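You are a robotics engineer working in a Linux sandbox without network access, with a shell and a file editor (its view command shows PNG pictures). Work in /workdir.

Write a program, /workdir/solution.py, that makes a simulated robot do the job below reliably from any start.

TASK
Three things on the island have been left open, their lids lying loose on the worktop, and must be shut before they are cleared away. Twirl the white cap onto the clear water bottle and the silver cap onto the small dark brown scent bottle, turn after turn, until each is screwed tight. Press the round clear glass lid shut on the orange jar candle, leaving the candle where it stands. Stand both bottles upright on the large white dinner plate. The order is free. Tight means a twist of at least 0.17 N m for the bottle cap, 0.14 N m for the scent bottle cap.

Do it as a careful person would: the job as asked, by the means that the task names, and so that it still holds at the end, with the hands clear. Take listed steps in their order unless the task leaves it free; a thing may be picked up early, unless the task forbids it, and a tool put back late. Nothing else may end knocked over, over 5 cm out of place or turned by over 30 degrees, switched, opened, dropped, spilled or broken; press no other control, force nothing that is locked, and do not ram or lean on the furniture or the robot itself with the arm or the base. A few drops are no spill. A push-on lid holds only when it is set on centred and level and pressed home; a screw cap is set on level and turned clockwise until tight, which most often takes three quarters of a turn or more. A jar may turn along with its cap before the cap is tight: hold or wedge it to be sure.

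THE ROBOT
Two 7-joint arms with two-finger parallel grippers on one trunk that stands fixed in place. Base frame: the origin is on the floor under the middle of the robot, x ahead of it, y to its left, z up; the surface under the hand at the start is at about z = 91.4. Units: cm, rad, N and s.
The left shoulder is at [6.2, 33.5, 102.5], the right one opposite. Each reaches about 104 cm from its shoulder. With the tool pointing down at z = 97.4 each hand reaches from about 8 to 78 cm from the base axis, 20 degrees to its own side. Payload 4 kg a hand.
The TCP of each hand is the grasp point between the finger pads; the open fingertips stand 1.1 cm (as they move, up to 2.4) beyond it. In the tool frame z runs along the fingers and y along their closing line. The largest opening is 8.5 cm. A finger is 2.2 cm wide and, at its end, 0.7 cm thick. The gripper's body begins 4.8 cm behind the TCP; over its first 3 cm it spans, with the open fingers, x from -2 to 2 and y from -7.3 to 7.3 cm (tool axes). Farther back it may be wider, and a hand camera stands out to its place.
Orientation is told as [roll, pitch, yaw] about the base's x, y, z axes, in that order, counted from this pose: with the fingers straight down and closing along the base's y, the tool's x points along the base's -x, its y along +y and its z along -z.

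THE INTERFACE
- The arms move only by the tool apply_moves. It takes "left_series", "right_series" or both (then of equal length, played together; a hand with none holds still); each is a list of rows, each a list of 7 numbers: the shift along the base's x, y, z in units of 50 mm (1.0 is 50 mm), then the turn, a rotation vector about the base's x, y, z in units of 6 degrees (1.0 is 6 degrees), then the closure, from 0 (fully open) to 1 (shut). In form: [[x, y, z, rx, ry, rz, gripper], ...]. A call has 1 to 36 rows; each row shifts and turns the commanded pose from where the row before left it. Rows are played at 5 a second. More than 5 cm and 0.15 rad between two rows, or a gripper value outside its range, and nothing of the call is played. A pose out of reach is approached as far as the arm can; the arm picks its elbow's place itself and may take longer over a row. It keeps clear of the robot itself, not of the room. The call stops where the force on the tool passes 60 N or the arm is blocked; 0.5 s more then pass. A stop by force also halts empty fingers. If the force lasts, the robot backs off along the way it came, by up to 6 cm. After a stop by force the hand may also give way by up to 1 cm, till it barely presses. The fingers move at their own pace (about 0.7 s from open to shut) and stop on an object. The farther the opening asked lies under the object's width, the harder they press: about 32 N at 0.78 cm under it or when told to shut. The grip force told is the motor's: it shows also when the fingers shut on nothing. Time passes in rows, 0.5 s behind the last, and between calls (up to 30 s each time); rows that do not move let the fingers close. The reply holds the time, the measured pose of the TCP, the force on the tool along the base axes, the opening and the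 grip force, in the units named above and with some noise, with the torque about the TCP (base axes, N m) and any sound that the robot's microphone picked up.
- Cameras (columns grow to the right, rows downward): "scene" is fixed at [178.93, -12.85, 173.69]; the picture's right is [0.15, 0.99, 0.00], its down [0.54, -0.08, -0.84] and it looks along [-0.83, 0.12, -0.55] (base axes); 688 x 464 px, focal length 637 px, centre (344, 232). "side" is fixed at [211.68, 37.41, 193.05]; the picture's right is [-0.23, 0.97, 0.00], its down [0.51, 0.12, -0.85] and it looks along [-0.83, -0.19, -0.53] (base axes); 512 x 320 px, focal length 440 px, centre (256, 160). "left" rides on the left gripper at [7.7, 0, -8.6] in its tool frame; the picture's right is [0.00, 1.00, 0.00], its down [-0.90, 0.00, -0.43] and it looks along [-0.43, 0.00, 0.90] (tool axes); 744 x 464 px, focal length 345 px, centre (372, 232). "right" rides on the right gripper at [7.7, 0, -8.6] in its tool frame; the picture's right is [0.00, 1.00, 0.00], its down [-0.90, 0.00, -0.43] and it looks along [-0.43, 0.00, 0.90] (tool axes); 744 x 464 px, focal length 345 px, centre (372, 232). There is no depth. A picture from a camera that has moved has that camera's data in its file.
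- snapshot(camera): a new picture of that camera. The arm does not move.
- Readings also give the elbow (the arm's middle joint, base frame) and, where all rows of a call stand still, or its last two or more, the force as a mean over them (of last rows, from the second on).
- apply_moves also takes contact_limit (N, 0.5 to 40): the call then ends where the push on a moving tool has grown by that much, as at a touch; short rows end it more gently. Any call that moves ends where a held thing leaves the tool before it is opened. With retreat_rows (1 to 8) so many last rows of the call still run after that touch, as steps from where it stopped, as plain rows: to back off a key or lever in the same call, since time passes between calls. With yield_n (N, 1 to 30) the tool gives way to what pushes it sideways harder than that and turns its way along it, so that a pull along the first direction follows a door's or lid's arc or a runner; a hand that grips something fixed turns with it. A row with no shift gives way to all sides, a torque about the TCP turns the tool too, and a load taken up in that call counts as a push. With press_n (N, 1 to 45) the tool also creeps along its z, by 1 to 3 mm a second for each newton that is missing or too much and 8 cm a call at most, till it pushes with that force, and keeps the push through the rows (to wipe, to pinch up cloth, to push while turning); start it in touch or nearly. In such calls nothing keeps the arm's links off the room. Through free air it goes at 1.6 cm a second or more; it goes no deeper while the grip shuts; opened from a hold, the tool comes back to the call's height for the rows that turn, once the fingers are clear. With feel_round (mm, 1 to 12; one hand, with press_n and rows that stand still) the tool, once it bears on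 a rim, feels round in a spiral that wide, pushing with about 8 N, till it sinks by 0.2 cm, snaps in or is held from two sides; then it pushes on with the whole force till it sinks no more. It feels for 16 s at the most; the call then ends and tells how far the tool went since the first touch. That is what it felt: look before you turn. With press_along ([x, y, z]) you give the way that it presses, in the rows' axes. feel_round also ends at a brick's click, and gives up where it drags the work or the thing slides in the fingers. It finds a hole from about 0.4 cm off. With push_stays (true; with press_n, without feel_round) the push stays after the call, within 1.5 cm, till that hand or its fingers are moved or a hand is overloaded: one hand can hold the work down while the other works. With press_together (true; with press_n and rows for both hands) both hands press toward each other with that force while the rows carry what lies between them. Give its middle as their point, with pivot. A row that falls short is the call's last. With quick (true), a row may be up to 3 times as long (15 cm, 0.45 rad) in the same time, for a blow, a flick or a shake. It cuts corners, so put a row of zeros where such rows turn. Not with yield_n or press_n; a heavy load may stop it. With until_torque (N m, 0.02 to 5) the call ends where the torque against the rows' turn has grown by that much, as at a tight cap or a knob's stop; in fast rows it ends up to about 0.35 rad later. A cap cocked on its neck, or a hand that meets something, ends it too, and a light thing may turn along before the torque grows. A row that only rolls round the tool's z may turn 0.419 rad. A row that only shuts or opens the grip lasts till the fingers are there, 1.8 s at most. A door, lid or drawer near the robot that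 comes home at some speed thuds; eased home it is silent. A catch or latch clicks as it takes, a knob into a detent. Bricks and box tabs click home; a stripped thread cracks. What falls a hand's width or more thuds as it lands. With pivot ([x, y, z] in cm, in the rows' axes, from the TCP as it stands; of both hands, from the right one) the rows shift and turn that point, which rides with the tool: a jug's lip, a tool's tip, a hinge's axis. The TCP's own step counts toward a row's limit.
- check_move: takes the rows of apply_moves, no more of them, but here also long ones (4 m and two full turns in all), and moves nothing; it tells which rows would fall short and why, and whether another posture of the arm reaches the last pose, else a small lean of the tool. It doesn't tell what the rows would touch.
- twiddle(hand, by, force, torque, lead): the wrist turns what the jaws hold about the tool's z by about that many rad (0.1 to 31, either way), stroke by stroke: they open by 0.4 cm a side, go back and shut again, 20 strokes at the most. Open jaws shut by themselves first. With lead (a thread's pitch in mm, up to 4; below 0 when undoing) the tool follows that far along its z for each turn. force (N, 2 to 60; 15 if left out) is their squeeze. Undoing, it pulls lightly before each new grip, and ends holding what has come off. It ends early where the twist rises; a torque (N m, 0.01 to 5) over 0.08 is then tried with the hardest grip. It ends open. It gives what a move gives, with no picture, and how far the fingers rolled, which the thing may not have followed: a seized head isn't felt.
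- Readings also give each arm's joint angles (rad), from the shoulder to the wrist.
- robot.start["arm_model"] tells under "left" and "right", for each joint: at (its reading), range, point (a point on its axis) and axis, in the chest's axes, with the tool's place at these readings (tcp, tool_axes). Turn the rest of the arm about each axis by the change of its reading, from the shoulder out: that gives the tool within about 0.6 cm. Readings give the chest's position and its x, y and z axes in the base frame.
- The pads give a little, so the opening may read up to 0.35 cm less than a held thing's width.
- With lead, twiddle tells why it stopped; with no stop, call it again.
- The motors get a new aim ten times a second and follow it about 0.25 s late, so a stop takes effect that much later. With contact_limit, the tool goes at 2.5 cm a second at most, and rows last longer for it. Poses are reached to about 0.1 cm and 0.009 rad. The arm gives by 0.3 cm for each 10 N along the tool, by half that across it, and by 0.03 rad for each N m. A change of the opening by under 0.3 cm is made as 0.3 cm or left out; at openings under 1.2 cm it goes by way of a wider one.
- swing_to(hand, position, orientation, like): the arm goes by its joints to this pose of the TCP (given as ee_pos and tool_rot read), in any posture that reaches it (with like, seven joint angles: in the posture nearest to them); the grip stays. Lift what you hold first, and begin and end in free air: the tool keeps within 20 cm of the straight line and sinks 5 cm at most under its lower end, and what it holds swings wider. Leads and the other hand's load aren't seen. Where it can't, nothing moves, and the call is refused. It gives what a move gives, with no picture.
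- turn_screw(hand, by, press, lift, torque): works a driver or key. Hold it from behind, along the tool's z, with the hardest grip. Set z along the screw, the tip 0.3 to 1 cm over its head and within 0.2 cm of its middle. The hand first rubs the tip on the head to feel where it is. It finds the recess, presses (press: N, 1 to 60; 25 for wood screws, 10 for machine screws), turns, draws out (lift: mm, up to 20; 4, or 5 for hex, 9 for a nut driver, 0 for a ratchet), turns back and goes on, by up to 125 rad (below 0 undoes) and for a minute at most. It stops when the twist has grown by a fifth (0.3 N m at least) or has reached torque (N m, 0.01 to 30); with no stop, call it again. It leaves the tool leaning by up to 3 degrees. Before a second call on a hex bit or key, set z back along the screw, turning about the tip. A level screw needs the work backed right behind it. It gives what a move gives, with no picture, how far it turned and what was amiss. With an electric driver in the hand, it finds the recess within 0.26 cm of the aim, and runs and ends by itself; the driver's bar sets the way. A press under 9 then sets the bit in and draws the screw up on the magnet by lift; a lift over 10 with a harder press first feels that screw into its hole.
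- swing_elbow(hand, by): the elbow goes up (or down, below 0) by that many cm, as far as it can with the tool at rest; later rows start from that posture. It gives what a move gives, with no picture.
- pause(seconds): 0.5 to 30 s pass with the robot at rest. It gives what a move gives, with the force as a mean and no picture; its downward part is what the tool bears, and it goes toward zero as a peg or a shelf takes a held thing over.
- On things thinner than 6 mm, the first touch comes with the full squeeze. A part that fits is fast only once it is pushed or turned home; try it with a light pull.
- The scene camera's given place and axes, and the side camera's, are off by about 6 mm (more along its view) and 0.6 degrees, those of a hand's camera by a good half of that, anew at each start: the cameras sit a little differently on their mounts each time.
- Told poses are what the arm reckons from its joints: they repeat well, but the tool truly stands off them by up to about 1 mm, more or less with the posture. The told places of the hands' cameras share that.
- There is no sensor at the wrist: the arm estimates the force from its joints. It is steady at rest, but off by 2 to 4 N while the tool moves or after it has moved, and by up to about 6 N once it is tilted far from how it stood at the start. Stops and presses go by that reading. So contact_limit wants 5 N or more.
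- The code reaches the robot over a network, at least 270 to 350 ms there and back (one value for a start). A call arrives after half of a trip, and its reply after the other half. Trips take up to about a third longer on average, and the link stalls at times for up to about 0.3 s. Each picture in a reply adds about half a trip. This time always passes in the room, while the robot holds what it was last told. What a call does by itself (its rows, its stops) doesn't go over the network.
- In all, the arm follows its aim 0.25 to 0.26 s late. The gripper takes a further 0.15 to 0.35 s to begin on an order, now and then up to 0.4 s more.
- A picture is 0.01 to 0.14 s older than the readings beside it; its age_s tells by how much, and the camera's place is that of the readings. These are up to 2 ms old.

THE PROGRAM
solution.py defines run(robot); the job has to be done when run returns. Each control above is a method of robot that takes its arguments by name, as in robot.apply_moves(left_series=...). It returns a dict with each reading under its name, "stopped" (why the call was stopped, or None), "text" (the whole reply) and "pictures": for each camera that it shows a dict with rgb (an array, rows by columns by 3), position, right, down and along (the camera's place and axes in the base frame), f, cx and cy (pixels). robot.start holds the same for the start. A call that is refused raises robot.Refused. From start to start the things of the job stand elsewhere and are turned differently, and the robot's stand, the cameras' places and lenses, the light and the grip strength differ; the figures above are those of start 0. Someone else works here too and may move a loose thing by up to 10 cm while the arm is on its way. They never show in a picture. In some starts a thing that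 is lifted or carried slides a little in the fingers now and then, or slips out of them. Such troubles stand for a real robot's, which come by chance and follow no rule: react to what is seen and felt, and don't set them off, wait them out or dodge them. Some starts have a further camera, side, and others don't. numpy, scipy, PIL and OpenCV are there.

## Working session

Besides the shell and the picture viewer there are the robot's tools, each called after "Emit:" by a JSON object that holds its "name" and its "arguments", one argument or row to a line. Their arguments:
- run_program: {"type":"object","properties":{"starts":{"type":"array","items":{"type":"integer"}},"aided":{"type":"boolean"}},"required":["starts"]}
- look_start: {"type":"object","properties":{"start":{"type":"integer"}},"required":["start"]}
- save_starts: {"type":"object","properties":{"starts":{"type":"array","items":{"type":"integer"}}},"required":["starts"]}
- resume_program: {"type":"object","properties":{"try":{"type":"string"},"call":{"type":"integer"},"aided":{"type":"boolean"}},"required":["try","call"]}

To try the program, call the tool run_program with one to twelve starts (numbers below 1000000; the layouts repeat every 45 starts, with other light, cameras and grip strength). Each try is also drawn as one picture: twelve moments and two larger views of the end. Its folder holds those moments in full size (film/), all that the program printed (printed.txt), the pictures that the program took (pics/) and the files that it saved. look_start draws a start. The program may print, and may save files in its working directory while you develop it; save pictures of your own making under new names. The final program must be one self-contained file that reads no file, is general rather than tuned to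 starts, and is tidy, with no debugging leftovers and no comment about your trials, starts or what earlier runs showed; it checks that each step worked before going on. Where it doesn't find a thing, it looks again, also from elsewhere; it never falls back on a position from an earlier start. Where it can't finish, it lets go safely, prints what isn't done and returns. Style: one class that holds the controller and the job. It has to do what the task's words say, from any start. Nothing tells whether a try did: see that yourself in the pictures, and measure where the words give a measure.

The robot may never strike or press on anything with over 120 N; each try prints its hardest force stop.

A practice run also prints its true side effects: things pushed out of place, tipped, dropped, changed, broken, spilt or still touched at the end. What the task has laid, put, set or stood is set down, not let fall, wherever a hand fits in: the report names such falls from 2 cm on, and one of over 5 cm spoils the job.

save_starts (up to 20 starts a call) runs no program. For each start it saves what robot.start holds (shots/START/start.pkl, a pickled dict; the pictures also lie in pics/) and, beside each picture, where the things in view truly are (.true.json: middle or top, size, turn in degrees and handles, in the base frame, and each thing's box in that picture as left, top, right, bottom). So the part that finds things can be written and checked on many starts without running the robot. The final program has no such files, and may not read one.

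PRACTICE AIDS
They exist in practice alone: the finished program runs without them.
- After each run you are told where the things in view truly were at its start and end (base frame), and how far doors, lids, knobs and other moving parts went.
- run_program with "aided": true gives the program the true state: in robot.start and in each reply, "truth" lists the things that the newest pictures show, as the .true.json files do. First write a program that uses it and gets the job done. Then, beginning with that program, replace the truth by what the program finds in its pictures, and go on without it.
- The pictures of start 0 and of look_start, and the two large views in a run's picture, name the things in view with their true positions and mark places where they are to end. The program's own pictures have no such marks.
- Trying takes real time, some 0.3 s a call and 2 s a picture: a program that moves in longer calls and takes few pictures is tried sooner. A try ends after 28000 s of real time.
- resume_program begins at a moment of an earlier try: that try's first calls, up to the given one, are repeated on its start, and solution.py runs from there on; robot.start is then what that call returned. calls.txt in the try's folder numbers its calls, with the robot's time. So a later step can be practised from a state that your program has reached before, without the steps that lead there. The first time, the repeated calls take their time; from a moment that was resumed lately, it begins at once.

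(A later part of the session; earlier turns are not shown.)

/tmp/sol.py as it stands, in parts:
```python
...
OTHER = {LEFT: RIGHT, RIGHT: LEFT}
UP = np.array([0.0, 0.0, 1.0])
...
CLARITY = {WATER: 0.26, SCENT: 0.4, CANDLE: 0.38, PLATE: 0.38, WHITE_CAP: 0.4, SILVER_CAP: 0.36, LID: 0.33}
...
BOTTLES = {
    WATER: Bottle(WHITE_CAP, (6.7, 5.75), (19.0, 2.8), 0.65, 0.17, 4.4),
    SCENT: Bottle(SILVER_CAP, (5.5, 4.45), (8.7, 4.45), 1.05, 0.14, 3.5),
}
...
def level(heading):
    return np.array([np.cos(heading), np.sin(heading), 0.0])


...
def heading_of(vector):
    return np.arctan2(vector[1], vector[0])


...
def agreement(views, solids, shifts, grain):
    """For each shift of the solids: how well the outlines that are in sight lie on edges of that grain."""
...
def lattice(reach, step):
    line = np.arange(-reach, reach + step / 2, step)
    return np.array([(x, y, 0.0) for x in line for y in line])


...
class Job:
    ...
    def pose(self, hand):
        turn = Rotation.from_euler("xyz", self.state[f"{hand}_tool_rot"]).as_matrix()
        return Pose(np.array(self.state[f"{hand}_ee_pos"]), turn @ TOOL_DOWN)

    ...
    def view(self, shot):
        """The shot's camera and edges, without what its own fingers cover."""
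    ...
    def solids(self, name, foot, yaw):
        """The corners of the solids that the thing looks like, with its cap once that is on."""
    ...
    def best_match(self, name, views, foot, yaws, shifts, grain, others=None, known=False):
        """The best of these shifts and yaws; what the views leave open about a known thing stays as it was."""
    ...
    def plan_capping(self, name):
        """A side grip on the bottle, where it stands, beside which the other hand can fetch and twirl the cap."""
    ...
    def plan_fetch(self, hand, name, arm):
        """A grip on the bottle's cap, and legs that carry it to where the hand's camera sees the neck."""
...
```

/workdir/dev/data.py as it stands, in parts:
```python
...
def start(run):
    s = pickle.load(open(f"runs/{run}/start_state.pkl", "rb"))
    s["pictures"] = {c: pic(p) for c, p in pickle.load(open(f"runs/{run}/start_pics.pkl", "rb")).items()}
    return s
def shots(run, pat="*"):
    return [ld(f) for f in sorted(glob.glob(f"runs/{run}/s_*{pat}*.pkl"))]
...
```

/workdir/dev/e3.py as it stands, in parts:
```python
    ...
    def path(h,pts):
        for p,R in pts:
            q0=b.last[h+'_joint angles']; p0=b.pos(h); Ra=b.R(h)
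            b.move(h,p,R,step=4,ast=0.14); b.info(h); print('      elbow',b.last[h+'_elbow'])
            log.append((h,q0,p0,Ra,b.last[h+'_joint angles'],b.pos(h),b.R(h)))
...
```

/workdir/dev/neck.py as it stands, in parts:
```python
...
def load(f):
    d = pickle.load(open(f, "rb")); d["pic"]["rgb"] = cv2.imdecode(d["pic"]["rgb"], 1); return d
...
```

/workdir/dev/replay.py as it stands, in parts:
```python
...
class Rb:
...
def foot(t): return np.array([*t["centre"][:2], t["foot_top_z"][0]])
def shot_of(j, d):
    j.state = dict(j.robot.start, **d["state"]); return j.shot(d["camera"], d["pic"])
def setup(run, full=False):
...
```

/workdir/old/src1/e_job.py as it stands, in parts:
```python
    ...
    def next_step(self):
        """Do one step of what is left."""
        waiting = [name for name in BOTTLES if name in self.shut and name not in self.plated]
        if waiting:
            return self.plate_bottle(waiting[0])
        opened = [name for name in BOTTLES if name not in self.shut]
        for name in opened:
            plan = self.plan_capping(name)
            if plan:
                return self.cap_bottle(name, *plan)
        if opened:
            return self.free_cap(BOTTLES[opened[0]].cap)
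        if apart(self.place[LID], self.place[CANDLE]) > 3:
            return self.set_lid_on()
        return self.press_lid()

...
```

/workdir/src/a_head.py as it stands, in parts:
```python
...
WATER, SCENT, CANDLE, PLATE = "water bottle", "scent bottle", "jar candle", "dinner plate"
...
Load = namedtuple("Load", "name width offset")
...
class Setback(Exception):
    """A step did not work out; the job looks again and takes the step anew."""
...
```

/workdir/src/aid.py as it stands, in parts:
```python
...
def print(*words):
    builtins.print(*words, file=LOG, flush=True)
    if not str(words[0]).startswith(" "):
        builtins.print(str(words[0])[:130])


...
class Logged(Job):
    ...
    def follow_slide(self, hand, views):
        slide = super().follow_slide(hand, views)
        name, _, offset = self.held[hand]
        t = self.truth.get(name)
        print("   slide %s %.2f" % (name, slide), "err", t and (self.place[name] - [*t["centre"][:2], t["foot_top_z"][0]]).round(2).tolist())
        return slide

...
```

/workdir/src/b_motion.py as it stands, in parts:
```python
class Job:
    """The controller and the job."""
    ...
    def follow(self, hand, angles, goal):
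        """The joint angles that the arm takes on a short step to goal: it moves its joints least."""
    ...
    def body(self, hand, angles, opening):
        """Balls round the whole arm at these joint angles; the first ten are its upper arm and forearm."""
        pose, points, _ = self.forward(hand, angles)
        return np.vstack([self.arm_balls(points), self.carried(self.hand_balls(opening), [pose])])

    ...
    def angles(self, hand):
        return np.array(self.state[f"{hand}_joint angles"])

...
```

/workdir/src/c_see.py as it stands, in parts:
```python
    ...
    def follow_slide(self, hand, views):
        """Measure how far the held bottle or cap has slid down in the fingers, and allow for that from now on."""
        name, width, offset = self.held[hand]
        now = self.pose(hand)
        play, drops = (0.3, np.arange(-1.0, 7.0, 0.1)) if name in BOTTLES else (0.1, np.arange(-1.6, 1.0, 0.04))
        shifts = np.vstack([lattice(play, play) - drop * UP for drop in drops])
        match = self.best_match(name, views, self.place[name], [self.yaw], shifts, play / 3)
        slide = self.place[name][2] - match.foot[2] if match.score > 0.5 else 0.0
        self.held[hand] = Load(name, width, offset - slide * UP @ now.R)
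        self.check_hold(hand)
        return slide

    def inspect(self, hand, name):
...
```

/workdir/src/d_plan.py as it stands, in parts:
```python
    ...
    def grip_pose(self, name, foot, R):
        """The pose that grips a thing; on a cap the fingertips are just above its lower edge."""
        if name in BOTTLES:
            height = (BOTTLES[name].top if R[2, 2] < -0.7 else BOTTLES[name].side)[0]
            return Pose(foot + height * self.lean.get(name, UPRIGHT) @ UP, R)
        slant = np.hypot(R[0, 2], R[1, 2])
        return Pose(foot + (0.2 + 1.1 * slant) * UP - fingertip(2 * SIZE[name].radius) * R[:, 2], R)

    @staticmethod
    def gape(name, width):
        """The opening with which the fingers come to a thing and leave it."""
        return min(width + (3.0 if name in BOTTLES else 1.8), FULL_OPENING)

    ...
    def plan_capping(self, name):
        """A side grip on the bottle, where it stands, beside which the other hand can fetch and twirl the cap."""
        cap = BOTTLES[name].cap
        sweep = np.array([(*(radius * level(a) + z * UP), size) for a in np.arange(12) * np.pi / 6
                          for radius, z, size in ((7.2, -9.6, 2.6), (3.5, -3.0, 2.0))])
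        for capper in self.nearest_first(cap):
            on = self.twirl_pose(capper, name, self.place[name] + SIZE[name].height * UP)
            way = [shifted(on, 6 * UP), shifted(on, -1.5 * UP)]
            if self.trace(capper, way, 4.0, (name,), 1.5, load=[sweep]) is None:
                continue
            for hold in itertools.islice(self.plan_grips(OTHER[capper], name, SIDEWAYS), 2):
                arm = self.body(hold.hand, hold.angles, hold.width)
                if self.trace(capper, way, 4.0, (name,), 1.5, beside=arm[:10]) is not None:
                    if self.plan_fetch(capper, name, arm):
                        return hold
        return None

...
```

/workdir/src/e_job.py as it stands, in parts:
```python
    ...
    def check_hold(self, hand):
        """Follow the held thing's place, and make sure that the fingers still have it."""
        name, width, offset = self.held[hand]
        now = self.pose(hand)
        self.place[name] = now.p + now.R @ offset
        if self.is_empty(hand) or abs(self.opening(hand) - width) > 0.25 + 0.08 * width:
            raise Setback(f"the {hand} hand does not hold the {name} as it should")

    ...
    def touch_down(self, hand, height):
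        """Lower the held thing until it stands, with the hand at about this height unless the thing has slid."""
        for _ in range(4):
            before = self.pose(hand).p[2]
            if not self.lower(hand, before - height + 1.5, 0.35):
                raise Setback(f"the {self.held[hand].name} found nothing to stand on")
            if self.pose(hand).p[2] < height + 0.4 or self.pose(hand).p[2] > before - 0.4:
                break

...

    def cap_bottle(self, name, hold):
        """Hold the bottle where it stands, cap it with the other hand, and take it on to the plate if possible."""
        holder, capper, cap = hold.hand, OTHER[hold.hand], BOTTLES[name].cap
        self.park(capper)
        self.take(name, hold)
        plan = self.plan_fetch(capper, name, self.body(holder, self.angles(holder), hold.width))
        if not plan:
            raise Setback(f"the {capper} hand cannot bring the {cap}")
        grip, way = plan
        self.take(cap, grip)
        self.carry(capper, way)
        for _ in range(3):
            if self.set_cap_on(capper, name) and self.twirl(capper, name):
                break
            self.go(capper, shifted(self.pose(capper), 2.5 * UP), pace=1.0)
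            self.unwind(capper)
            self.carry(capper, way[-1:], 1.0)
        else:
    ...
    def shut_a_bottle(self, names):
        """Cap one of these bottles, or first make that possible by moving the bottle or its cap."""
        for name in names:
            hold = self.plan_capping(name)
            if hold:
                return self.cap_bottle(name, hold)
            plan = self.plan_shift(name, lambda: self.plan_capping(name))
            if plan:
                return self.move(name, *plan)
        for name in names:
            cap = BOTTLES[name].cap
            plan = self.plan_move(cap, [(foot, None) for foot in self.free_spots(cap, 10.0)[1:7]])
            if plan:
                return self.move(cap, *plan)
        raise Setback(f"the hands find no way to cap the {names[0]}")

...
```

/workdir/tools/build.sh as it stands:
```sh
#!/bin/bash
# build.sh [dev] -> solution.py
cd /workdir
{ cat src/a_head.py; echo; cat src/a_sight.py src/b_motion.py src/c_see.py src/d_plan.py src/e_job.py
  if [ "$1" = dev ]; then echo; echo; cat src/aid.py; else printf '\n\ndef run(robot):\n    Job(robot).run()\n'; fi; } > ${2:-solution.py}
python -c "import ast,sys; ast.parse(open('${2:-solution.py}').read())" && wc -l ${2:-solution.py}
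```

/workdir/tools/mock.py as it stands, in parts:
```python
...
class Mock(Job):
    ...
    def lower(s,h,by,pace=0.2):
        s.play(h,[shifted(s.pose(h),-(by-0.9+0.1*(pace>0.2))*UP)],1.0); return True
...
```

View /workdir/view/a.png

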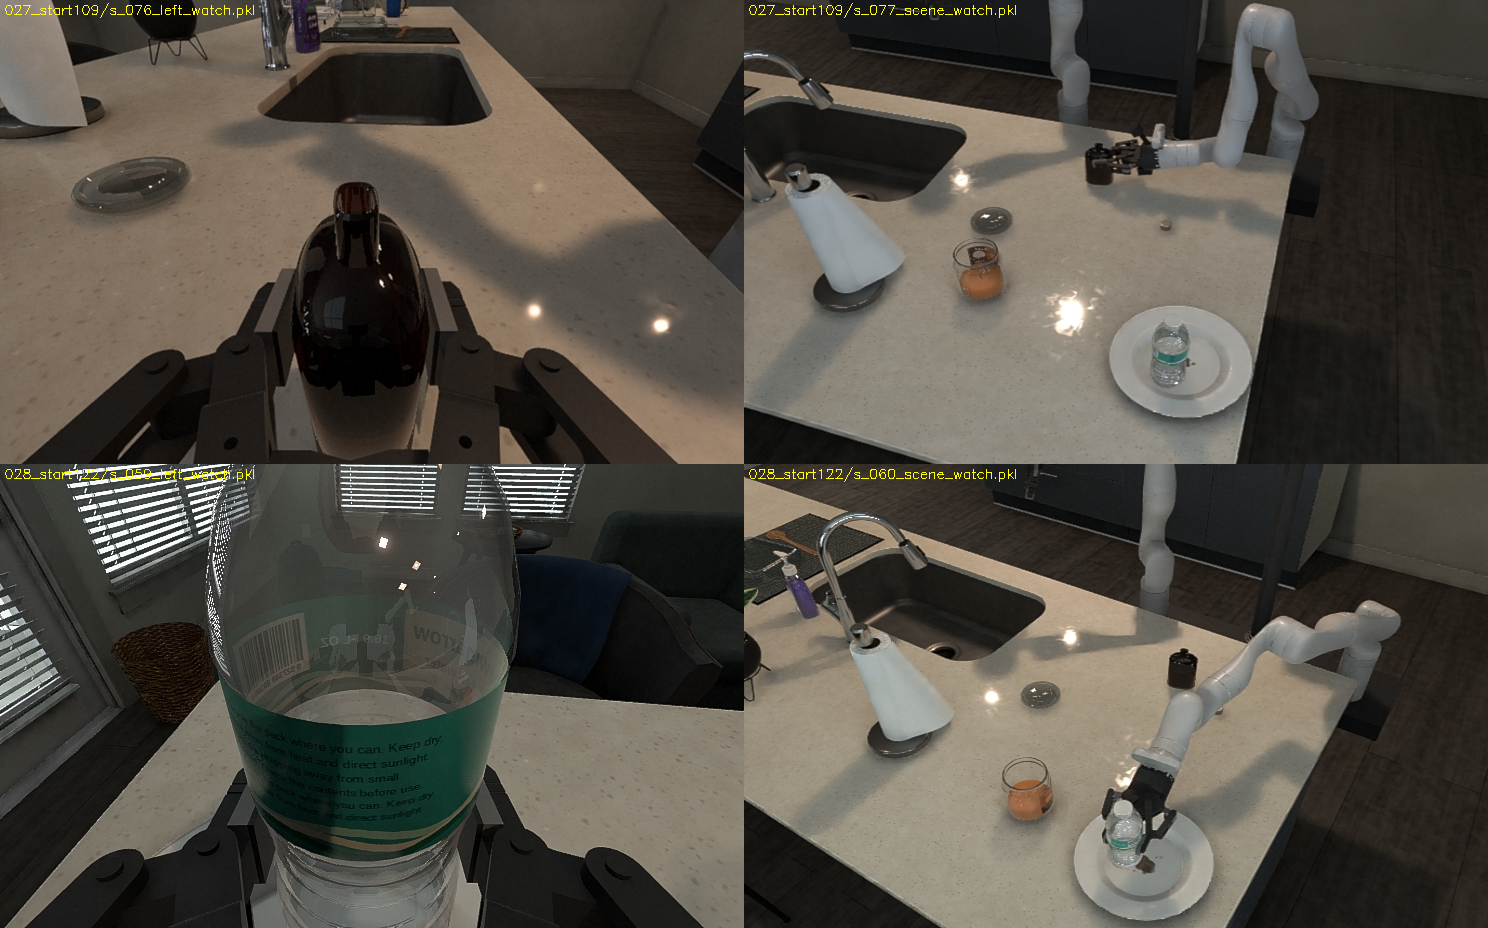

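```bash
cd /workdir; tools/build.sh "" /tmp/sol.py; cat dev/data.py; cat > dev/slide2.py <<'E'
import sys; sys.path.insert(0,'dev')
from replay import *
import glob,os,pickle
out=[]
for run in sorted(glob.glob('runs/02[4-8]_*')):
    try: j,D,T=setup(os.path.basename(run))
    except Exception as e: print(run,e); continue
    for a,b in zip(D,D[1:]):
        if a['tag']=='watch' and b['tag']=='watch' and a['camera'] in OTHER and b['camera']=='scene' and a['held'][a['camera']] and a['held'][a['camera']][0] in BOTTLES:
            h=a['camera']; name=a['held'][h][0]
            t=a['truth'].get(name) or b['truth'].get(name)
            if not t: continue
            j.mount=a['mount']; j.place=dict(a['place']); j.yaw=a['yaw']; j.shut=a['shut']
            vb=j.view(shot_of(j,b)); va=j.view(shot_of(j,a)); now=j.pose(h)
            along=level(heading_of(np.cross(UP,now.R[:,1]))); across=np.cross(UP,along)
            A=np.arange(-1.8,1.9,0.3); C=np.array([-0.3,0,0.3]); Z=np.arange(-1,7,0.1)
            shifts=np.array([x*along+y*across-z*UP for x in A for y in C for z in Z])
            sc=[agreement(v,j.solids(name,j.place[name],j.yaw),shifts,0.1).reshape(len(A),3,len(Z))/CLARITY[name] for v in ([va,vb],[va],[vb])]
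            d=foot(t)-j.place[name]
            out.append((os.path.basename(run),name,np.array([d@along,d@across,-d[2]]),sc,now.R[2,2]))
pickle.dump(out,open('/tmp/slide2.pkl','wb')); print(len(out))
E
python dev/slide2.py
```

```text
1375 /tmp/sol.py
import sys, glob, pickle, cv2, numpy as np
def pic(p):
    p = dict(p); p["rgb"] = cv2.imdecode(p["rgb"], 1); return p
def ld(f):
    d = pickle.load(open(f, "rb")); d["pic"] = pic(d["pic"]); d["file"] = f; return d
def start(run):
    s = pickle.load(open(f"runs/{run}/start_state.pkl", "rb"))
    s["pictures"] = {c: pic(p) for c, p in pickle.load(open(f"runs/{run}/start_pics.pkl", "rb")).items()}
    return s
def shots(run, pat="*"):
    return [ld(f) for f in sorted(glob.glob(f"runs/{run}/s_*{pat}*.pkl"))]
RUNS = sorted(p.split("/")[1] for p in glob.glob("runs/*/start_pics.pkl"))
runs/026_start99 [Errno 2] No such file or directory: 'runs/026_start99/start_state.pkl'
runs/027_start103 'glass lid'
249
```

```bash
cd /workdir; cat > dev/slide3.py <<'E'
import pickle,numpy as np
out=pickle.load(open('/tmp/slide2.pkl','rb'))
A=np.arange(-1.8,1.9,0.3); C=np.array([-0.3,0,0.3]); Z=np.arange(-1,7,0.1)
a,c,z=np.meshgrid(A,C,Z,indexing='ij')
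def ev(label,f):
    E={}
    for run,name,d,sc,rz in out:
        m,s=f(sc); i=np.unravel_index(m.argmax(),m.shape)
        est=np.array([a[i],c[i],z[i]]) if s[i]>0.5 else np.zeros(3)
        E.setdefault(name,[]).append((est-d,run,d,s[i]))
    print(label)
    for n,v in E.items():
        e=np.array([x[0] for x in v]); w=sorted(v,key=lambda x:-abs(x[0][2]))[:4]
        print('  ',n,'sd',e.std(0).round(2),[(x[1][4:],round(x[0][2],2),round(x[2][2],1),round(x[3],2)) for x in w])
ev('old',lambda sc:(sc[0]-9*(abs(a)>0.31),sc[0]))
ev('wide',lambda sc:(sc[0],sc[0]))
for k in (0.1,0.2,0.3):
    ev('wide prior %s'%k,lambda sc:(sc[0]-k*np.tanh(np.sqrt(a*a+c*c+z*z)/0.5)**2,sc[0]))
    ev('wide zprior %s'%k,lambda sc:(sc[0]-k*np.tanh(abs(z)/0.5)**2,sc[0]))
print([(r[4:],d.round(1).tolist()) for r,n,d,sc,rz in out if np.linalg.norm(d)>0.7])
E
python dev/slide3.py | sed 's/np.float[0-9]*(\([^)]*\))/\1/g'
```

```text
old
   water bottle sd [0.19 0.15 0.19] [('start122', 1.13, -0.6, 0.8), ('start81', -0.5, 0.5, 0.42), ('start81', -0.49, 0.5, 0.46), ('start83', 0.43, -0.0, 0.76)]
   scent bottle sd [0.21 0.13 0.26] [('start109', -2.68, 2.7, 0.36), ('start87', -0.34, 2.5, 0.75), ('start100', -0.32, 0.0, 0.97), ('start79', 0.24, -0.0, 0.77)]
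wide
   water bottle sd [0.18 0.15 0.14] [('start83', 0.43, -0.0, 0.76), ('start110', -0.4, 0.0, 1.3), ('start90', 0.36, -0.1, 0.92), ('start119', -0.35, 0.3, 0.93)]
   scent bottle sd [0.26 0.12 0.29] [('start144', 2.2, -0.1, 0.81), ('start79', 2.12, -0.0, 0.97), ('start107', 0.56, -0.1, 0.79), ('start79', 0.44, -0.0, 0.78)]
wide prior 0.1
   water bottle sd [0.18 0.14 0.13] [('start110', -0.4, 0.0, 1.3), ('start90', 0.36, -0.1, 0.92), ('start81', 0.31, 0.5, 0.67), ('start118', 0.28, -0.1, 1.16)]
   scent bottle sd [0.15 0.11 0.1 ] [('start79', 0.24, -0.0, 0.77), ('start105', 0.22, -0.0, 0.95), ('start100', -0.22, 0.0, 0.97), ('start109', 0.22, 2.7, 0.86)]
wide zprior 0.1
   water bottle sd [0.19 0.15 0.14] [('start110', -0.4, 0.0, 1.3), ('start81', -0.39, 0.5, 0.65), ('start90', 0.36, -0.1, 0.92), ('start119', -0.35, 0.3, 0.93)]
   scent bottle sd [0.16 0.12 0.1 ] [('start79', 0.24, -0.0, 0.77), ('start100', -0.22, 0.0, 0.97), ('start109', 0.22, 2.7, 0.86), ('start112', 0.22, -0.1, 0.85)]
wide prior 0.2
   water bottle sd [0.16 0.11 0.13] [('start83', -0.48, 0.4, 0.54), ('start84', -0.29, 0.1, 0.98), ('start81', -0.29, 0.5, 0.66), ('start118', 0.28, -0.1, 1.16)]
   scent bottle sd [0.15 0.1  0.09] [('start79', 0.24, -0.0, 0.77), ('start109', 0.22, 2.7, 0.86), ('start83', 0.19, -0.1, 0.88), ('start84', 0.19, 0.1, 0.8)]
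wide zprior 0.2
   water bottle sd [0.19 0.15 0.14] [('start81', -0.4, 0.5, 0.75), ('start81', -0.39, 0.5, 0.65), ('start100', 0.36, -0.4, 0.93), ('start90', 0.36, -0.1, 0.92)]
   scent bottle sd [0.16 0.12 0.1 ] [('start96', -0.25, 0.7, 0.69), ('start100', -0.22, 0.0, 0.97), ('start109', 0.22, 2.7, 0.86), ('start88', -0.2, 0.0, 0.65)]
wide prior 0.3
   water bottle sd [0.16 0.11 0.14] [('start81', -0.59, 0.5, 0.6), ('start83', -0.48, 0.4, 0.54), ('start84', -0.29, 0.1, 0.98), ('start118', 0.28, -0.1, 1.16)]
   scent bottle sd [0.14 0.1  0.09] [('start96', -0.45, 0.7, 0.59), ('start109', 0.22, 2.7, 0.86), ('start83', 0.19, -0.1, 0.88), ('start84', 0.19, 0.1, 0.8)]
wide zprior 0.3
   water bottle sd [0.19 0.14 0.13] [('start81', -0.4, 0.5, 0.75), ('start81', -0.39, 0.5, 0.65), ('start100', 0.36, -0.4, 0.93), ('start90', 0.36, -0.1, 0.92)]
   scent bottle sd [0.15 0.12 0.1 ] [('start87', -0.25, 0.4, 0.71), ('start96', -0.25, 0.7, 0.69), ('start100', -0.22, 0.0, 0.97), ('start109', 0.22, 2.7, 0.86)]
[('start81', [0.8, 0.1, 0.5]), ('start81', [0.6, -0.0, 0.5]), ('start83', [-0.2, -0.0, 4.0]), ('start87', [1.2, 0.0, 2.5]), ('start91', [-0.6, 0.0, 2.9]), ('start92', [-0.2, -0.1, 3.9]), ('start96', [-0.1, -0.0, 0.7]), ('start109', [1.2, -0.1, 2.7]), ('start117', [0.5, 0.0, 0.6]), ('start122', [0.4, 0.1, -0.6])]
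```

```bash
cd /workdir; cat > dev/slide4.py <<'E'
import sys; sys.path.insert(0,'dev')
from replay import *
import glob,os,pickle
E={}
for run in sorted(glob.glob('runs/02[3-8]_*')):
    r=os.path.basename(run)
    try: j=Job(Rb(start(r)))
    except Exception as e: continue
    for a in shots(r,'set_cap_on'):
        h=a['camera']; name=a['held'][h][0]; t=a['truth'].get(name)
        if not t: continue
        j.mount=a['mount']; j.place=dict(a['place']); j.yaw=a['yaw']; j.shut=a['shut']
        va=j.view(shot_of(j,a))
        shifts=np.vstack([lattice(0.1,0.1)-d*UP for d in np.arange(-1.6,1.0,0.04)])
        row=[j.place[name][2]-foot(t)[2]]
        for known in (False,True):
            m=j.best_match(name,[va],j.place[name],[j.yaw],shifts,0.033,known=known)
            row.append(j.place[name][2]-m.foot[2] if m.score>0.5 else 0)
        E.setdefault(name,[]).append(row)
for n,v in E.items():
    v=np.array(v); print(n,len(v),'true sd',v[:,0].std().round(2),v[:,0].min().round(2),v[:,0].max().round(2))
    for k in (1,2): e=v[:,k]-v[:,0]; print('   err mean %.2f sd %.2f min %.2f max %.2f'%(e.mean(),e.std(),e.min(),e.max()))
    print(v[np.abs(v[:,0])>0.2].round(2).tolist())
E
python dev/slide4.py
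```

```text
white cap 52 true sd 0.09 -0.49 0.31
   err mean 0.02 sd 0.09 min -0.21 max 0.24
   err mean 0.01 sd 0.09 min -0.21 max 0.25
[[-0.49, -0.36, -0.24], [0.31, 0.16, 0.16]]
silver cap 48 true sd 0.07 -0.35 0.09
   err mean 0.06 sd 0.11 min -0.25 max 0.39
   err mean 0.04 sd 0.10 min -0.21 max 0.39
[[-0.35, -0.16, -0.16], [-0.24, -0.16, -0.16]]
```

```bash
cd /workdir; grep -n "#10[12] " runs/028_start117/log.txt | cut -c1-200; cat > dev/fetch117.py <<'E'
import sys; sys.path.insert(0,'dev')
from replay import *
r='028_start117'; j=Job(Rb(start(r))); D=shots(r)
d=[x for x in D if 's_100' in x['file']][0]; print(d['file'])
j.state=dict(j.robot.start,**d['state']); j.place=dict(d['place']); j.yaw=d['yaw']; j.shut=d['shut']
j.area=Delaunay([p[:2] for p in (*j.place.values(),j.robot.start['left_ee_pos'],j.robot.start['right_ee_pos'])])
hold=j.plan_capping(SCENT); print(hold and (hold.hand,hold.angles.round(2),hold.way[-1].p.round(2)), j.place)
q=j.follow('right',j.angles('right'),hold.way[-1])[0]; print(q.round(2))
for s in (0,0.5,1,1.5):
    print(s,bool(j.plan_fetch('left',SCENT,j.body('right',q,4.45)-[0,0,0,s])), bool(j.plan_fetch('left',SCENT,j.body('right',hold.angles,4.45)-[0,0,0,s])))
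E
python dev/fetch117.py
```

```text
93:  #101 t=256 cap_bottle/take r  p=[52.32, -2.04, 96.91] w=7.48 gf=0 F=[-3.4, 1.0, -0.8] q=[1.1, 0.7, -0.0, 2.2, -1.1, -1.3, 0.2]  (7s)
94:  #102 t=258 shut_on/set_jaws r  p=[52.29, -2.0, 96.94] w=4.49 gf=39 F=[-3.5, 1.4, -0.3] q=[1.1, 0.7, -0.0, 2.2, -1.1, -1.3, 0.2]  (4s)
runs/028_start117/s_100_right_confirm.pkl
('right', array([ 1.14,  0.74,  0.06,  2.18, -1.17, -1.25,  0.19]), array([52.28, -2.05, 96.81])) {'dinner plate': array([74.55, 17.35, 91.4 ]), 'jar candle': array([93.55, -6.75, 91.4 ]), 'scent bottle': array([52.28221487, -2.05040485, 91.30988378]), 'water bottle': array([78.24033765, 15.29445312, 92.        ]), 'glass lid': array([ 74.85, -29.95,  91.4 ]), 'silver cap': array([55.5, 10. , 91.4])}
[ 1.07  0.75 -0.04  2.17 -1.17 -1.31  0.22]
0 True True
0.5 True True
1 True True
1.5 True True
```

```bash
cd /workdir; python - <<'E'
def sub(f,a,b):
    s=open(f).read(); assert s.count(a)==1,(f,a,s.count(a)); open(f,'w').write(s.replace(a,b))
sub('src/d_plan.py','''        """A side grip on the bottle, where it stands, beside which the other hand can fetch and twirl the cap."""''',
 '''        """A side grip on the bottle, where it stands, and the other hand's way to fetch the cap and twirl it."""''')
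sub('src/d_plan.py','''                    if self.plan_fetch(capper, name, arm):
                        return hold
''','''                    fetch = self.plan_fetch(capper, name, arm)
                    if fetch:
                        return hold, fetch
''')
sub('src/e_job.py','def cap_bottle(self, name, hold):','def cap_bottle(self, name, hold, fetch):')
sub('src/e_job.py','''        plan = self.plan_fetch(capper, name, self.body(holder, self.angles(holder), hold.width))
        if not plan:
            raise Setback(f"the {capper} hand cannot bring the {cap}")
        grip, way = plan
''','''        grip, way = self.plan_fetch(capper, name, self.body(holder, self.angles(holder), hold.width)) or fetch
''')
sub('src/e_job.py','''            hold = self.plan_capping(name)
            if hold:
                return self.cap_bottle(name, hold)
''','''            plan = self.plan_capping(name)
            if plan:
                return self.cap_bottle(name, *plan)
''')
sub('src/e_job.py','''        """Lower the held thing until it stands, with the hand at about this height unless the thing has slid."""
        for _ in range(4):
            before = self.pose(hand).p[2]
            if not self.lower(hand, before - height + 1.5, 0.35):
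                raise Setback(f"the {self.held[hand].name} found nothing to stand on")
''','''        """Go down to a touch that is expected at this height; one that comes higher up must come twice."""
        for _ in range(4):
            before = self.pose(hand).p[2]
            if not self.lower(hand, before - height + 2.0, 0.35):
                raise Setback(f"the {hand} hand felt nothing under it")
''')
sub('src/c_see.py','''        play, drops = (0.3, np.arange(-1.0, 7.0, 0.1)) if name in BOTTLES else (0.1, np.arange(-1.6, 1.0, 0.04))
        shifts = np.vstack([lattice(play, play) - drop * UP for drop in drops])
        match = self.best_match(name, views, self.place[name], [self.yaw], shifts, play / 3)
        slide = self.place[name][2] - match.foot[2] if match.score > 0.5 else 0.0
        self.held[hand] = Load(name, width, offset - slide * UP @ now.R)
        self.check_hold(hand)
        return slide
''','''        if name in BOTTLES:
            play, drops, grain = lattice(1.5, 0.3), np.arange(-1.0, 7.0, 0.1), 0.1
        else:
            play, drops, grain = lattice(0.1, 0.1), np.arange(-1.6, 1.0, 0.04), 0.033
        shifts = np.vstack([play - drop * UP for drop in drops])
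        match = self.best_match(name, views, self.place[name], [self.yaw], shifts, grain, known=True)
        if match.score > 0.5:
            self.held[hand] = Load(name, width, offset + (match.foot - self.place[name]) * UP @ now.R)
        self.check_hold(hand)
''')
sub('src/aid.py','''        slide = super().follow_slide(hand, views)
        name, _, offset = self.held[hand]
''','''        name = self.held[hand].name
        before = self.place[name][2]
        super().follow_slide(hand, views)
        slide = before - self.place[name][2]
''')
sub('src/aid.py','''        return slide
''','')
E
grep -n "follow_slide\|plan_capping" src/*.py tools/mock.py; cat tools/mockall.sh; cat tools/mock.py
```

```text
src/aid.py:76:    def follow_slide(self, hand, views):
src/aid.py:79:        super().follow_slide(hand, views)
src/c_see.py:181:            self.follow_slide(hand, views)
src/c_see.py:196:    def follow_slide(self, hand, views):
src/d_plan.py:166:    def plan_capping(self, name):
src/e_job.py:112:        self.follow_slide(hand, [view])
src/e_job.py:181:            plan = self.plan_capping(name)
src/e_job.py:184:            plan = self.plan_shift(name, lambda: self.plan_capping(name))
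tools/mock.py:52:    def follow_slide(s,h,v): pass
#!/bin/bash
F=a_head.py,a_sight.py,b_motion.py,c_see.py,d_plan.py,e_job.py
(timeout 560 python3 tools/mock.py $F 0 22 $1 $2 > /tmp/m1.txt 2>&1 &  timeout 560 python3 tools/mock.py $F 22 45 $1 $2 > /tmp/m2.txt 2>&1; wait); cat /tmp/m1.txt /tmp/m2.txt
import sys,pickle,json,glob,time,io,contextlib
src=''.join(open('src/'+f).read() for f in sys.argv[1].split(','))
exec(src)
TRUE = {"water bottle": WATER, "room scent bottle": SCENT, "jar candle": CANDLE, "dinner plate": PLATE,
        "bottle cap": WHITE_CAP, "scent bottle cap": SILVER_CAP, "candle lid": LID}
class Rb:
    class Refused(Exception): pass
    def __init__(s,st): s.start=st
def layout(s):
    T={}
    for f in glob.glob(f'shots/{s}/pics/*.true.json'):
        for t in json.load(open(f))['things']: T[TRUE[t['name']]]=t
    P={k:np.array([*t['centre'][:2],WORKTOP]) for k,t in T.items()}
    if WHITE_CAP not in P: P[WHITE_CAP]=P[SILVER_CAP]-[0,40,0]
    lids=json.load(open('tools/lids.json')) if glob.glob('tools/lids.json') else {}
    y=float(np.clip(round(P[WHITE_CAP][1]/5)*5,-40,-20)); P[LID]=np.array([*lids.get(str(s%45),(70 if all(apart((70,y),q)>SIZE[k].radius+6.5 for k,q in P.items()) else 80,y)),WORKTOP],float)
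    return P,np.radians(T[SCENT]['yaw'])
class Mock(Job):
    def setq(s,h,q):
        p=s.forward(h,q)[0]
        s.state[h+'_joint angles']=q; s.state[h+'_ee_pos']=p.p
        s.state[h+'_tool_rot']=Rotation.from_matrix(p.R@TOOL_DOWN@spin([1e-6,1e-6,0])).as_euler('xyz')
    def call(s,control,**k):
        s.state=dict(s.state,stopped=None,text='heard: snap'); s.snapped=True
        if control=='swing_to':
            h=k['hand']; goal=Pose(np.array(k['position']),Rotation.from_euler('xyz',k['orientation']).as_matrix()@TOOL_DOWN)
            q=s.follow(h,np.array(k['like']),goal)[0]
            if q is None: q=np.array(k['like'])
            low=min(s.forward(h,x)[0].p[2] for x in np.linspace(s.angles(h),q,20))
            if low<FLIGHT_Z-5: s.log.append('dip%.0f'%low)
            s.setq(h,q); s.swings=getattr(s,'swings',0)+1
        elif control=='twiddle': s.state['stopped']='torque asked'; s.state['fingers rolled']=4.5
        else:
            h=LEFT if 'left_series' in k else RIGHT
            p=s.pose(h); q=s.angles(h); rows=k[h+'_series']
            if 'contact_limit' in k: rows=rows[:max(1,len(rows)-3 if len(rows)<14 else 10)]; s.state['stopped']='force'
            for r in rows:
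                p=Pose(p.p+np.array(r[:3])*5,spin(np.radians(np.array(r[3:6])*6))@p.R)
                s.real=True; q2=s.follow(h,q,p)[0]; s.real=False
                if q2 is None: s.log.append('LIMIT %s %s'%(h,q.round(1))); q2=s.posture(h,p); q2=q if q2 is None else q2
                q=q2
            s.setq(h,q); s.state[h+'_opening']=(1-r[6])*FULL_OPENING+0.6*(s.held[h] is not None); s.state[h+'_finger_force']=20
        return s.state
    real=False
    def within_range(s,h,q):
        if not s.real: return super().within_range(h,q)
        lo,hi=s.arms[h]['range'].T; return bool(np.all((q>lo+.02)&(q<hi-.02)) and q[3]>0.25)
    def check_hold(s,h):
        n,w,o=s.held[h]; now=s.pose(h); s.place[n]=now.p+now.R@o
    def look(s,c): return None
    def refine(s,n,v,m,known=False): return m
    def follow_slide(s,h,v): pass
    def touch_down(s,h,z):
        s.play(h,[shifted(s.pose(h),(z-s.pose(h).p[2])*UP)],1.0)
    def survey(s):
        if s.area is not None: raise Stop
        s.area=Delaunay([p[:2] for p in s.place.values()]+[s.robot.start[h+'_ee_pos'][:2] for h in OTHER])
    def confirm(s,h,n): return s.place[n]
    def inspect(s,h,n): return s.place[n]
    def watch(s,h): pass
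    def slide(s,h,n): return 0.0
    def note(s,*a): pass
    def lower(s,h,by,pace=0.2):
        s.play(h,[shifted(s.pose(h),-(by-0.9+0.1*(pace>0.2))*UP)],1.0); return True
    def find_neck(s,h,n): return s.place[n]+SIZE[n].height*UP,np.array([0,0,2.57])
    def lid_in_hand(s,h): return s.held[h][2]
    def take(s,n,g):
        s.log.append('%s:%s(%.0f,w%.0f%s)'%(g.hand[0],n[:2],np.degrees(wrap(g.heading-s.bearing(g.hand,s.place[n]))),g.width,'' if g.way[-1].R[2,2]>-.7 else ',top') if n in BOTTLES else 'c'); super().take(n,g)
    def deliver(s,h,way,goal):
        s.log.append('>(%.0f,%.0f)h%.0f'%(*way[-1].p[:2],way[0].p[2]-s.pose(h).p[2])); super().deliver(h,way,goal)
    def set_lid_on(s): s.log.append('lid'); super().set_lid_on()
    def clear_hands(s): pass
    def next_step(s):
        try: super().next_step()
        except Setback as e: s.log.append('FAIL '+str(e)); raise Stop
class Stop(Exception): pass
import signal,traceback
def _to(*a): raise TimeoutError
signal.signal(signal.SIGALRM,_to)
rng=np.random.default_rng(int(sys.argv[5]) if len(sys.argv)>5 else 0)
for s in range(int(sys.argv[2]),int(sys.argv[3])):
    st=pickle.load(open(f'shots/{s}/start.pkl','rb'))
    j=Mock(Rb(st)); j.place,j.yaw=layout(s); j.log=[]
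    if len(sys.argv)>4 and float(sys.argv[4])>0:
        for _ in range(100):
            n=rng.choice(list(j.place)); p=j.place[n]+float(sys.argv[4])*level(rng.uniform(0,6.3))
            if n in (CANDLE,PLATE) and apart(p,(0,0))>apart(j.place[n],(0,0)): continue
            if p[0]>22 and all(apart(p,q)>SIZE[n].radius+SIZE[m].radius+1 for m,q in j.place.items() if m!=n): j.place[n]=p; j.log.append('[%s %s]'%(n,p[:2].round())); break
    t=time.time(); signal.alarm(90)
    try:
        with contextlib.redirect_stdout(io.StringIO()): j.run()
    except TimeoutError: j.log.append('TIMEOUT '+' '.join(f.name for f in traceback.extract_tb(sys.exc_info()[2]) if f.name.startswith(('plan','free','bring','plate'))))
    except Stop: pass
    if j.left_to_do(): j.log.append('NOTDONE')
    print(s,'%.1fs'%(time.time()-t),'sw%d'%getattr(j,'swings',0),' '.join(j.log)[:300],flush=True)
```

```bash
cd /workdir; tools/build.sh dev; OMP_NUM_THREADS=1 tools/mockall.sh 9 11 | grep -E "FAIL|NOTDONE|TIMEOUT|LIMIT|Error|Traceback|dip" | cut -c1-260; wc -l /tmp/m1.txt /tmp/m2.txt
```

```text
1468 solution.py
0 3.1s sw14 [scent bottle [75. 11.]] l:wa(0,w6) dip117 >(50,-10)h2 l:wa(0,w6) c >(99,23)h7 l:sc(-63,w4) dip108 >(54,2)h2 r:sc(35,w4) c l:sc(-75,w4) >(91,24)h7 lid
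1 1.3s sw11 [water bottle [ 45. -15.]] l:wa(12,w6) LIMIT left [-0.1 -0.1 -0.9  2.  -2.5  0.2  2.6] c >(71,15)h7 l:sc(69,w4,top) >(29,3)h2 r:sc(69,w4) c >(63,18)h11 lid
2 3.4s sw10 [scent bottle [57. 17.]] l:wa(-12,w6) dip119 c >(78,1)h7 r:sc(-28,w7) >(57,17)h2 r:sc(-7,w7) c >(72,6)h7 lid
3 5.4s sw11 [silver cap [31. 14.]] l:wa(0,w6) dip117 >(47,-18)h2 l:wa(0,w6) c >(75,27)h7 l:sc(37,w4) >(55,-6)h2 l:sc(-57,w7) c >(67,28)h7 lid
6 2.7s sw11 [dinner plate [92. 16.]] l:wa(0,w6) dip117 c >(96,14)h7 dip116 r:sc(9,w4) >(55,7)h2 r:sc(-0,w4) c >(88,16)h7 lid dip117 dip118
7 2.7s sw10 [silver cap [25. 14.]] l:wa(-12,w6) c >(76,20)h7 r:sc(1,w4) >(39,26)h2 r:sc(35,w4) c >(68,22)h7 lid dip113
12 2.9s sw11 [silver cap [46. 27.]] l:wa(0,w6) dip119 >(38,6)h17 l:wa(-48,w6) c >(73,30)h7 r:sc(75,w7) c >(65,30)h7 lid
13 3.4s sw14 [white cap [ 59. -31.]] l:wa(60,w6) dip118 >(55,-20)h2 l:wa(12,w6) dip113 c >(104,11)h11 r:sc(-26,w4,top) >(51,-8)h2 l:sc(-19,w7) c >(96,13)h7 lid
15 13.6s sw10 [glass lid [ 62. -31.]] l:wa(0,w6) dip117 c >(81,21)h7 l:sc(-4,w7) >(55,-4)h2 l:sc(-78,w4) c >(73,23)h7 lid
18 0.7s sw10 [silver cap [68. 15.]] l:wa(0,w6) dip117 c >(89,21)h11 r:sc(13,w4) c >(82,22)h7 lid
19 3.0s sw14 [glass lid [ 79. -28.]] l:wa(0,w6) dip117 >(45,-2)h2 l:wa(-36,w6) c >(102,21)h7 l:sc(-4,w4) >(45,-10)h2 r:sc(67,w4) c l:sc(-35,w4) >(94,22)h7 lid
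21 3.0s sw13 [silver cap [49. 23.]] l:wa(0,w6) dip117 >(50,-9)h2 l:wa(0,w6) c >(97,24)h7 r:sc(16,w7) >(58,7)h2 r:sc(-9,w7) c l:sc(-35,w4) >(89,25)h7 lid
23 0.6s sw10 [scent bottle [46. -2.]] l:wa(0,w6) dip117 c >(96,13)h7 r:sc(73,w7) c >(88,15)h7 lid
27 9.6s sw11 [glass lid [ 64. -23.]] l:wa(0,w6) dip117 >(50,-14)h2 l:wa(0,w6) c >(79,15)h7 r:sc(-49,w4) >(50,-2)h2 r:sc(35,w4) c >(71,17)h7 lid
29 4.0s sw13 [water bottle [ 54. -20.]] l:wa(0,w6) dip117 >(51,-9)h2 l:wa(0,w6) c >(94,19)h7 l:sc(-126,w4,top) >(59,19)h2 r:sc(31,w7) c r:sc(31,w7) >(59,19)h3 l:sc(-35,w4) >(86,21)h7 lid
31 1.3s sw10 [glass lid [ 61. -33.]] l:wa(0,w6) dip119 >(38,-21)h2 l:wa(0,w6) c >(76,27)h11 r:sc(34,w7) c >(68,28)h7 lid
33 3.5s sw10 [scent bottle [ 31. -23.]] l:wa(0,w6) dip117 c >(76,13)h7 l:sc(-29,w4) >(35,-24)h2 l:sc(-0,w4) c >(68,15)h7 lid
35 0.9s sw13 [glass lid [ 72. -35.]] l:wa(0,w6) dip117 c >(96,19)h7 r:sc(34,w7) c l:sc(-51,w7) >(88,21)h7 lid
37 1.8s sw12 [white cap [ 60. -11.]] l:wa(0,w6) dip117 c >(98,11)h11 r:sc(-47,w4) >(56,10)h2 r:sc(-0,w4) c l:sc(65,w4) >(91,13)h7 lid
43 1.9s sw11 [silver cap [34. 28.]] l:wa(0,w6) dip117 >(46,-12)h2 l:wa(0,w6) c >(77,7)h7 l:sc(-13,w4,top) >(45,28)h2 r:sc(25,w7) c >(70,11)h7 lid dip119
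  22 /tmp/m1.txt
  23 /tmp/m2.txt
  45 total
```

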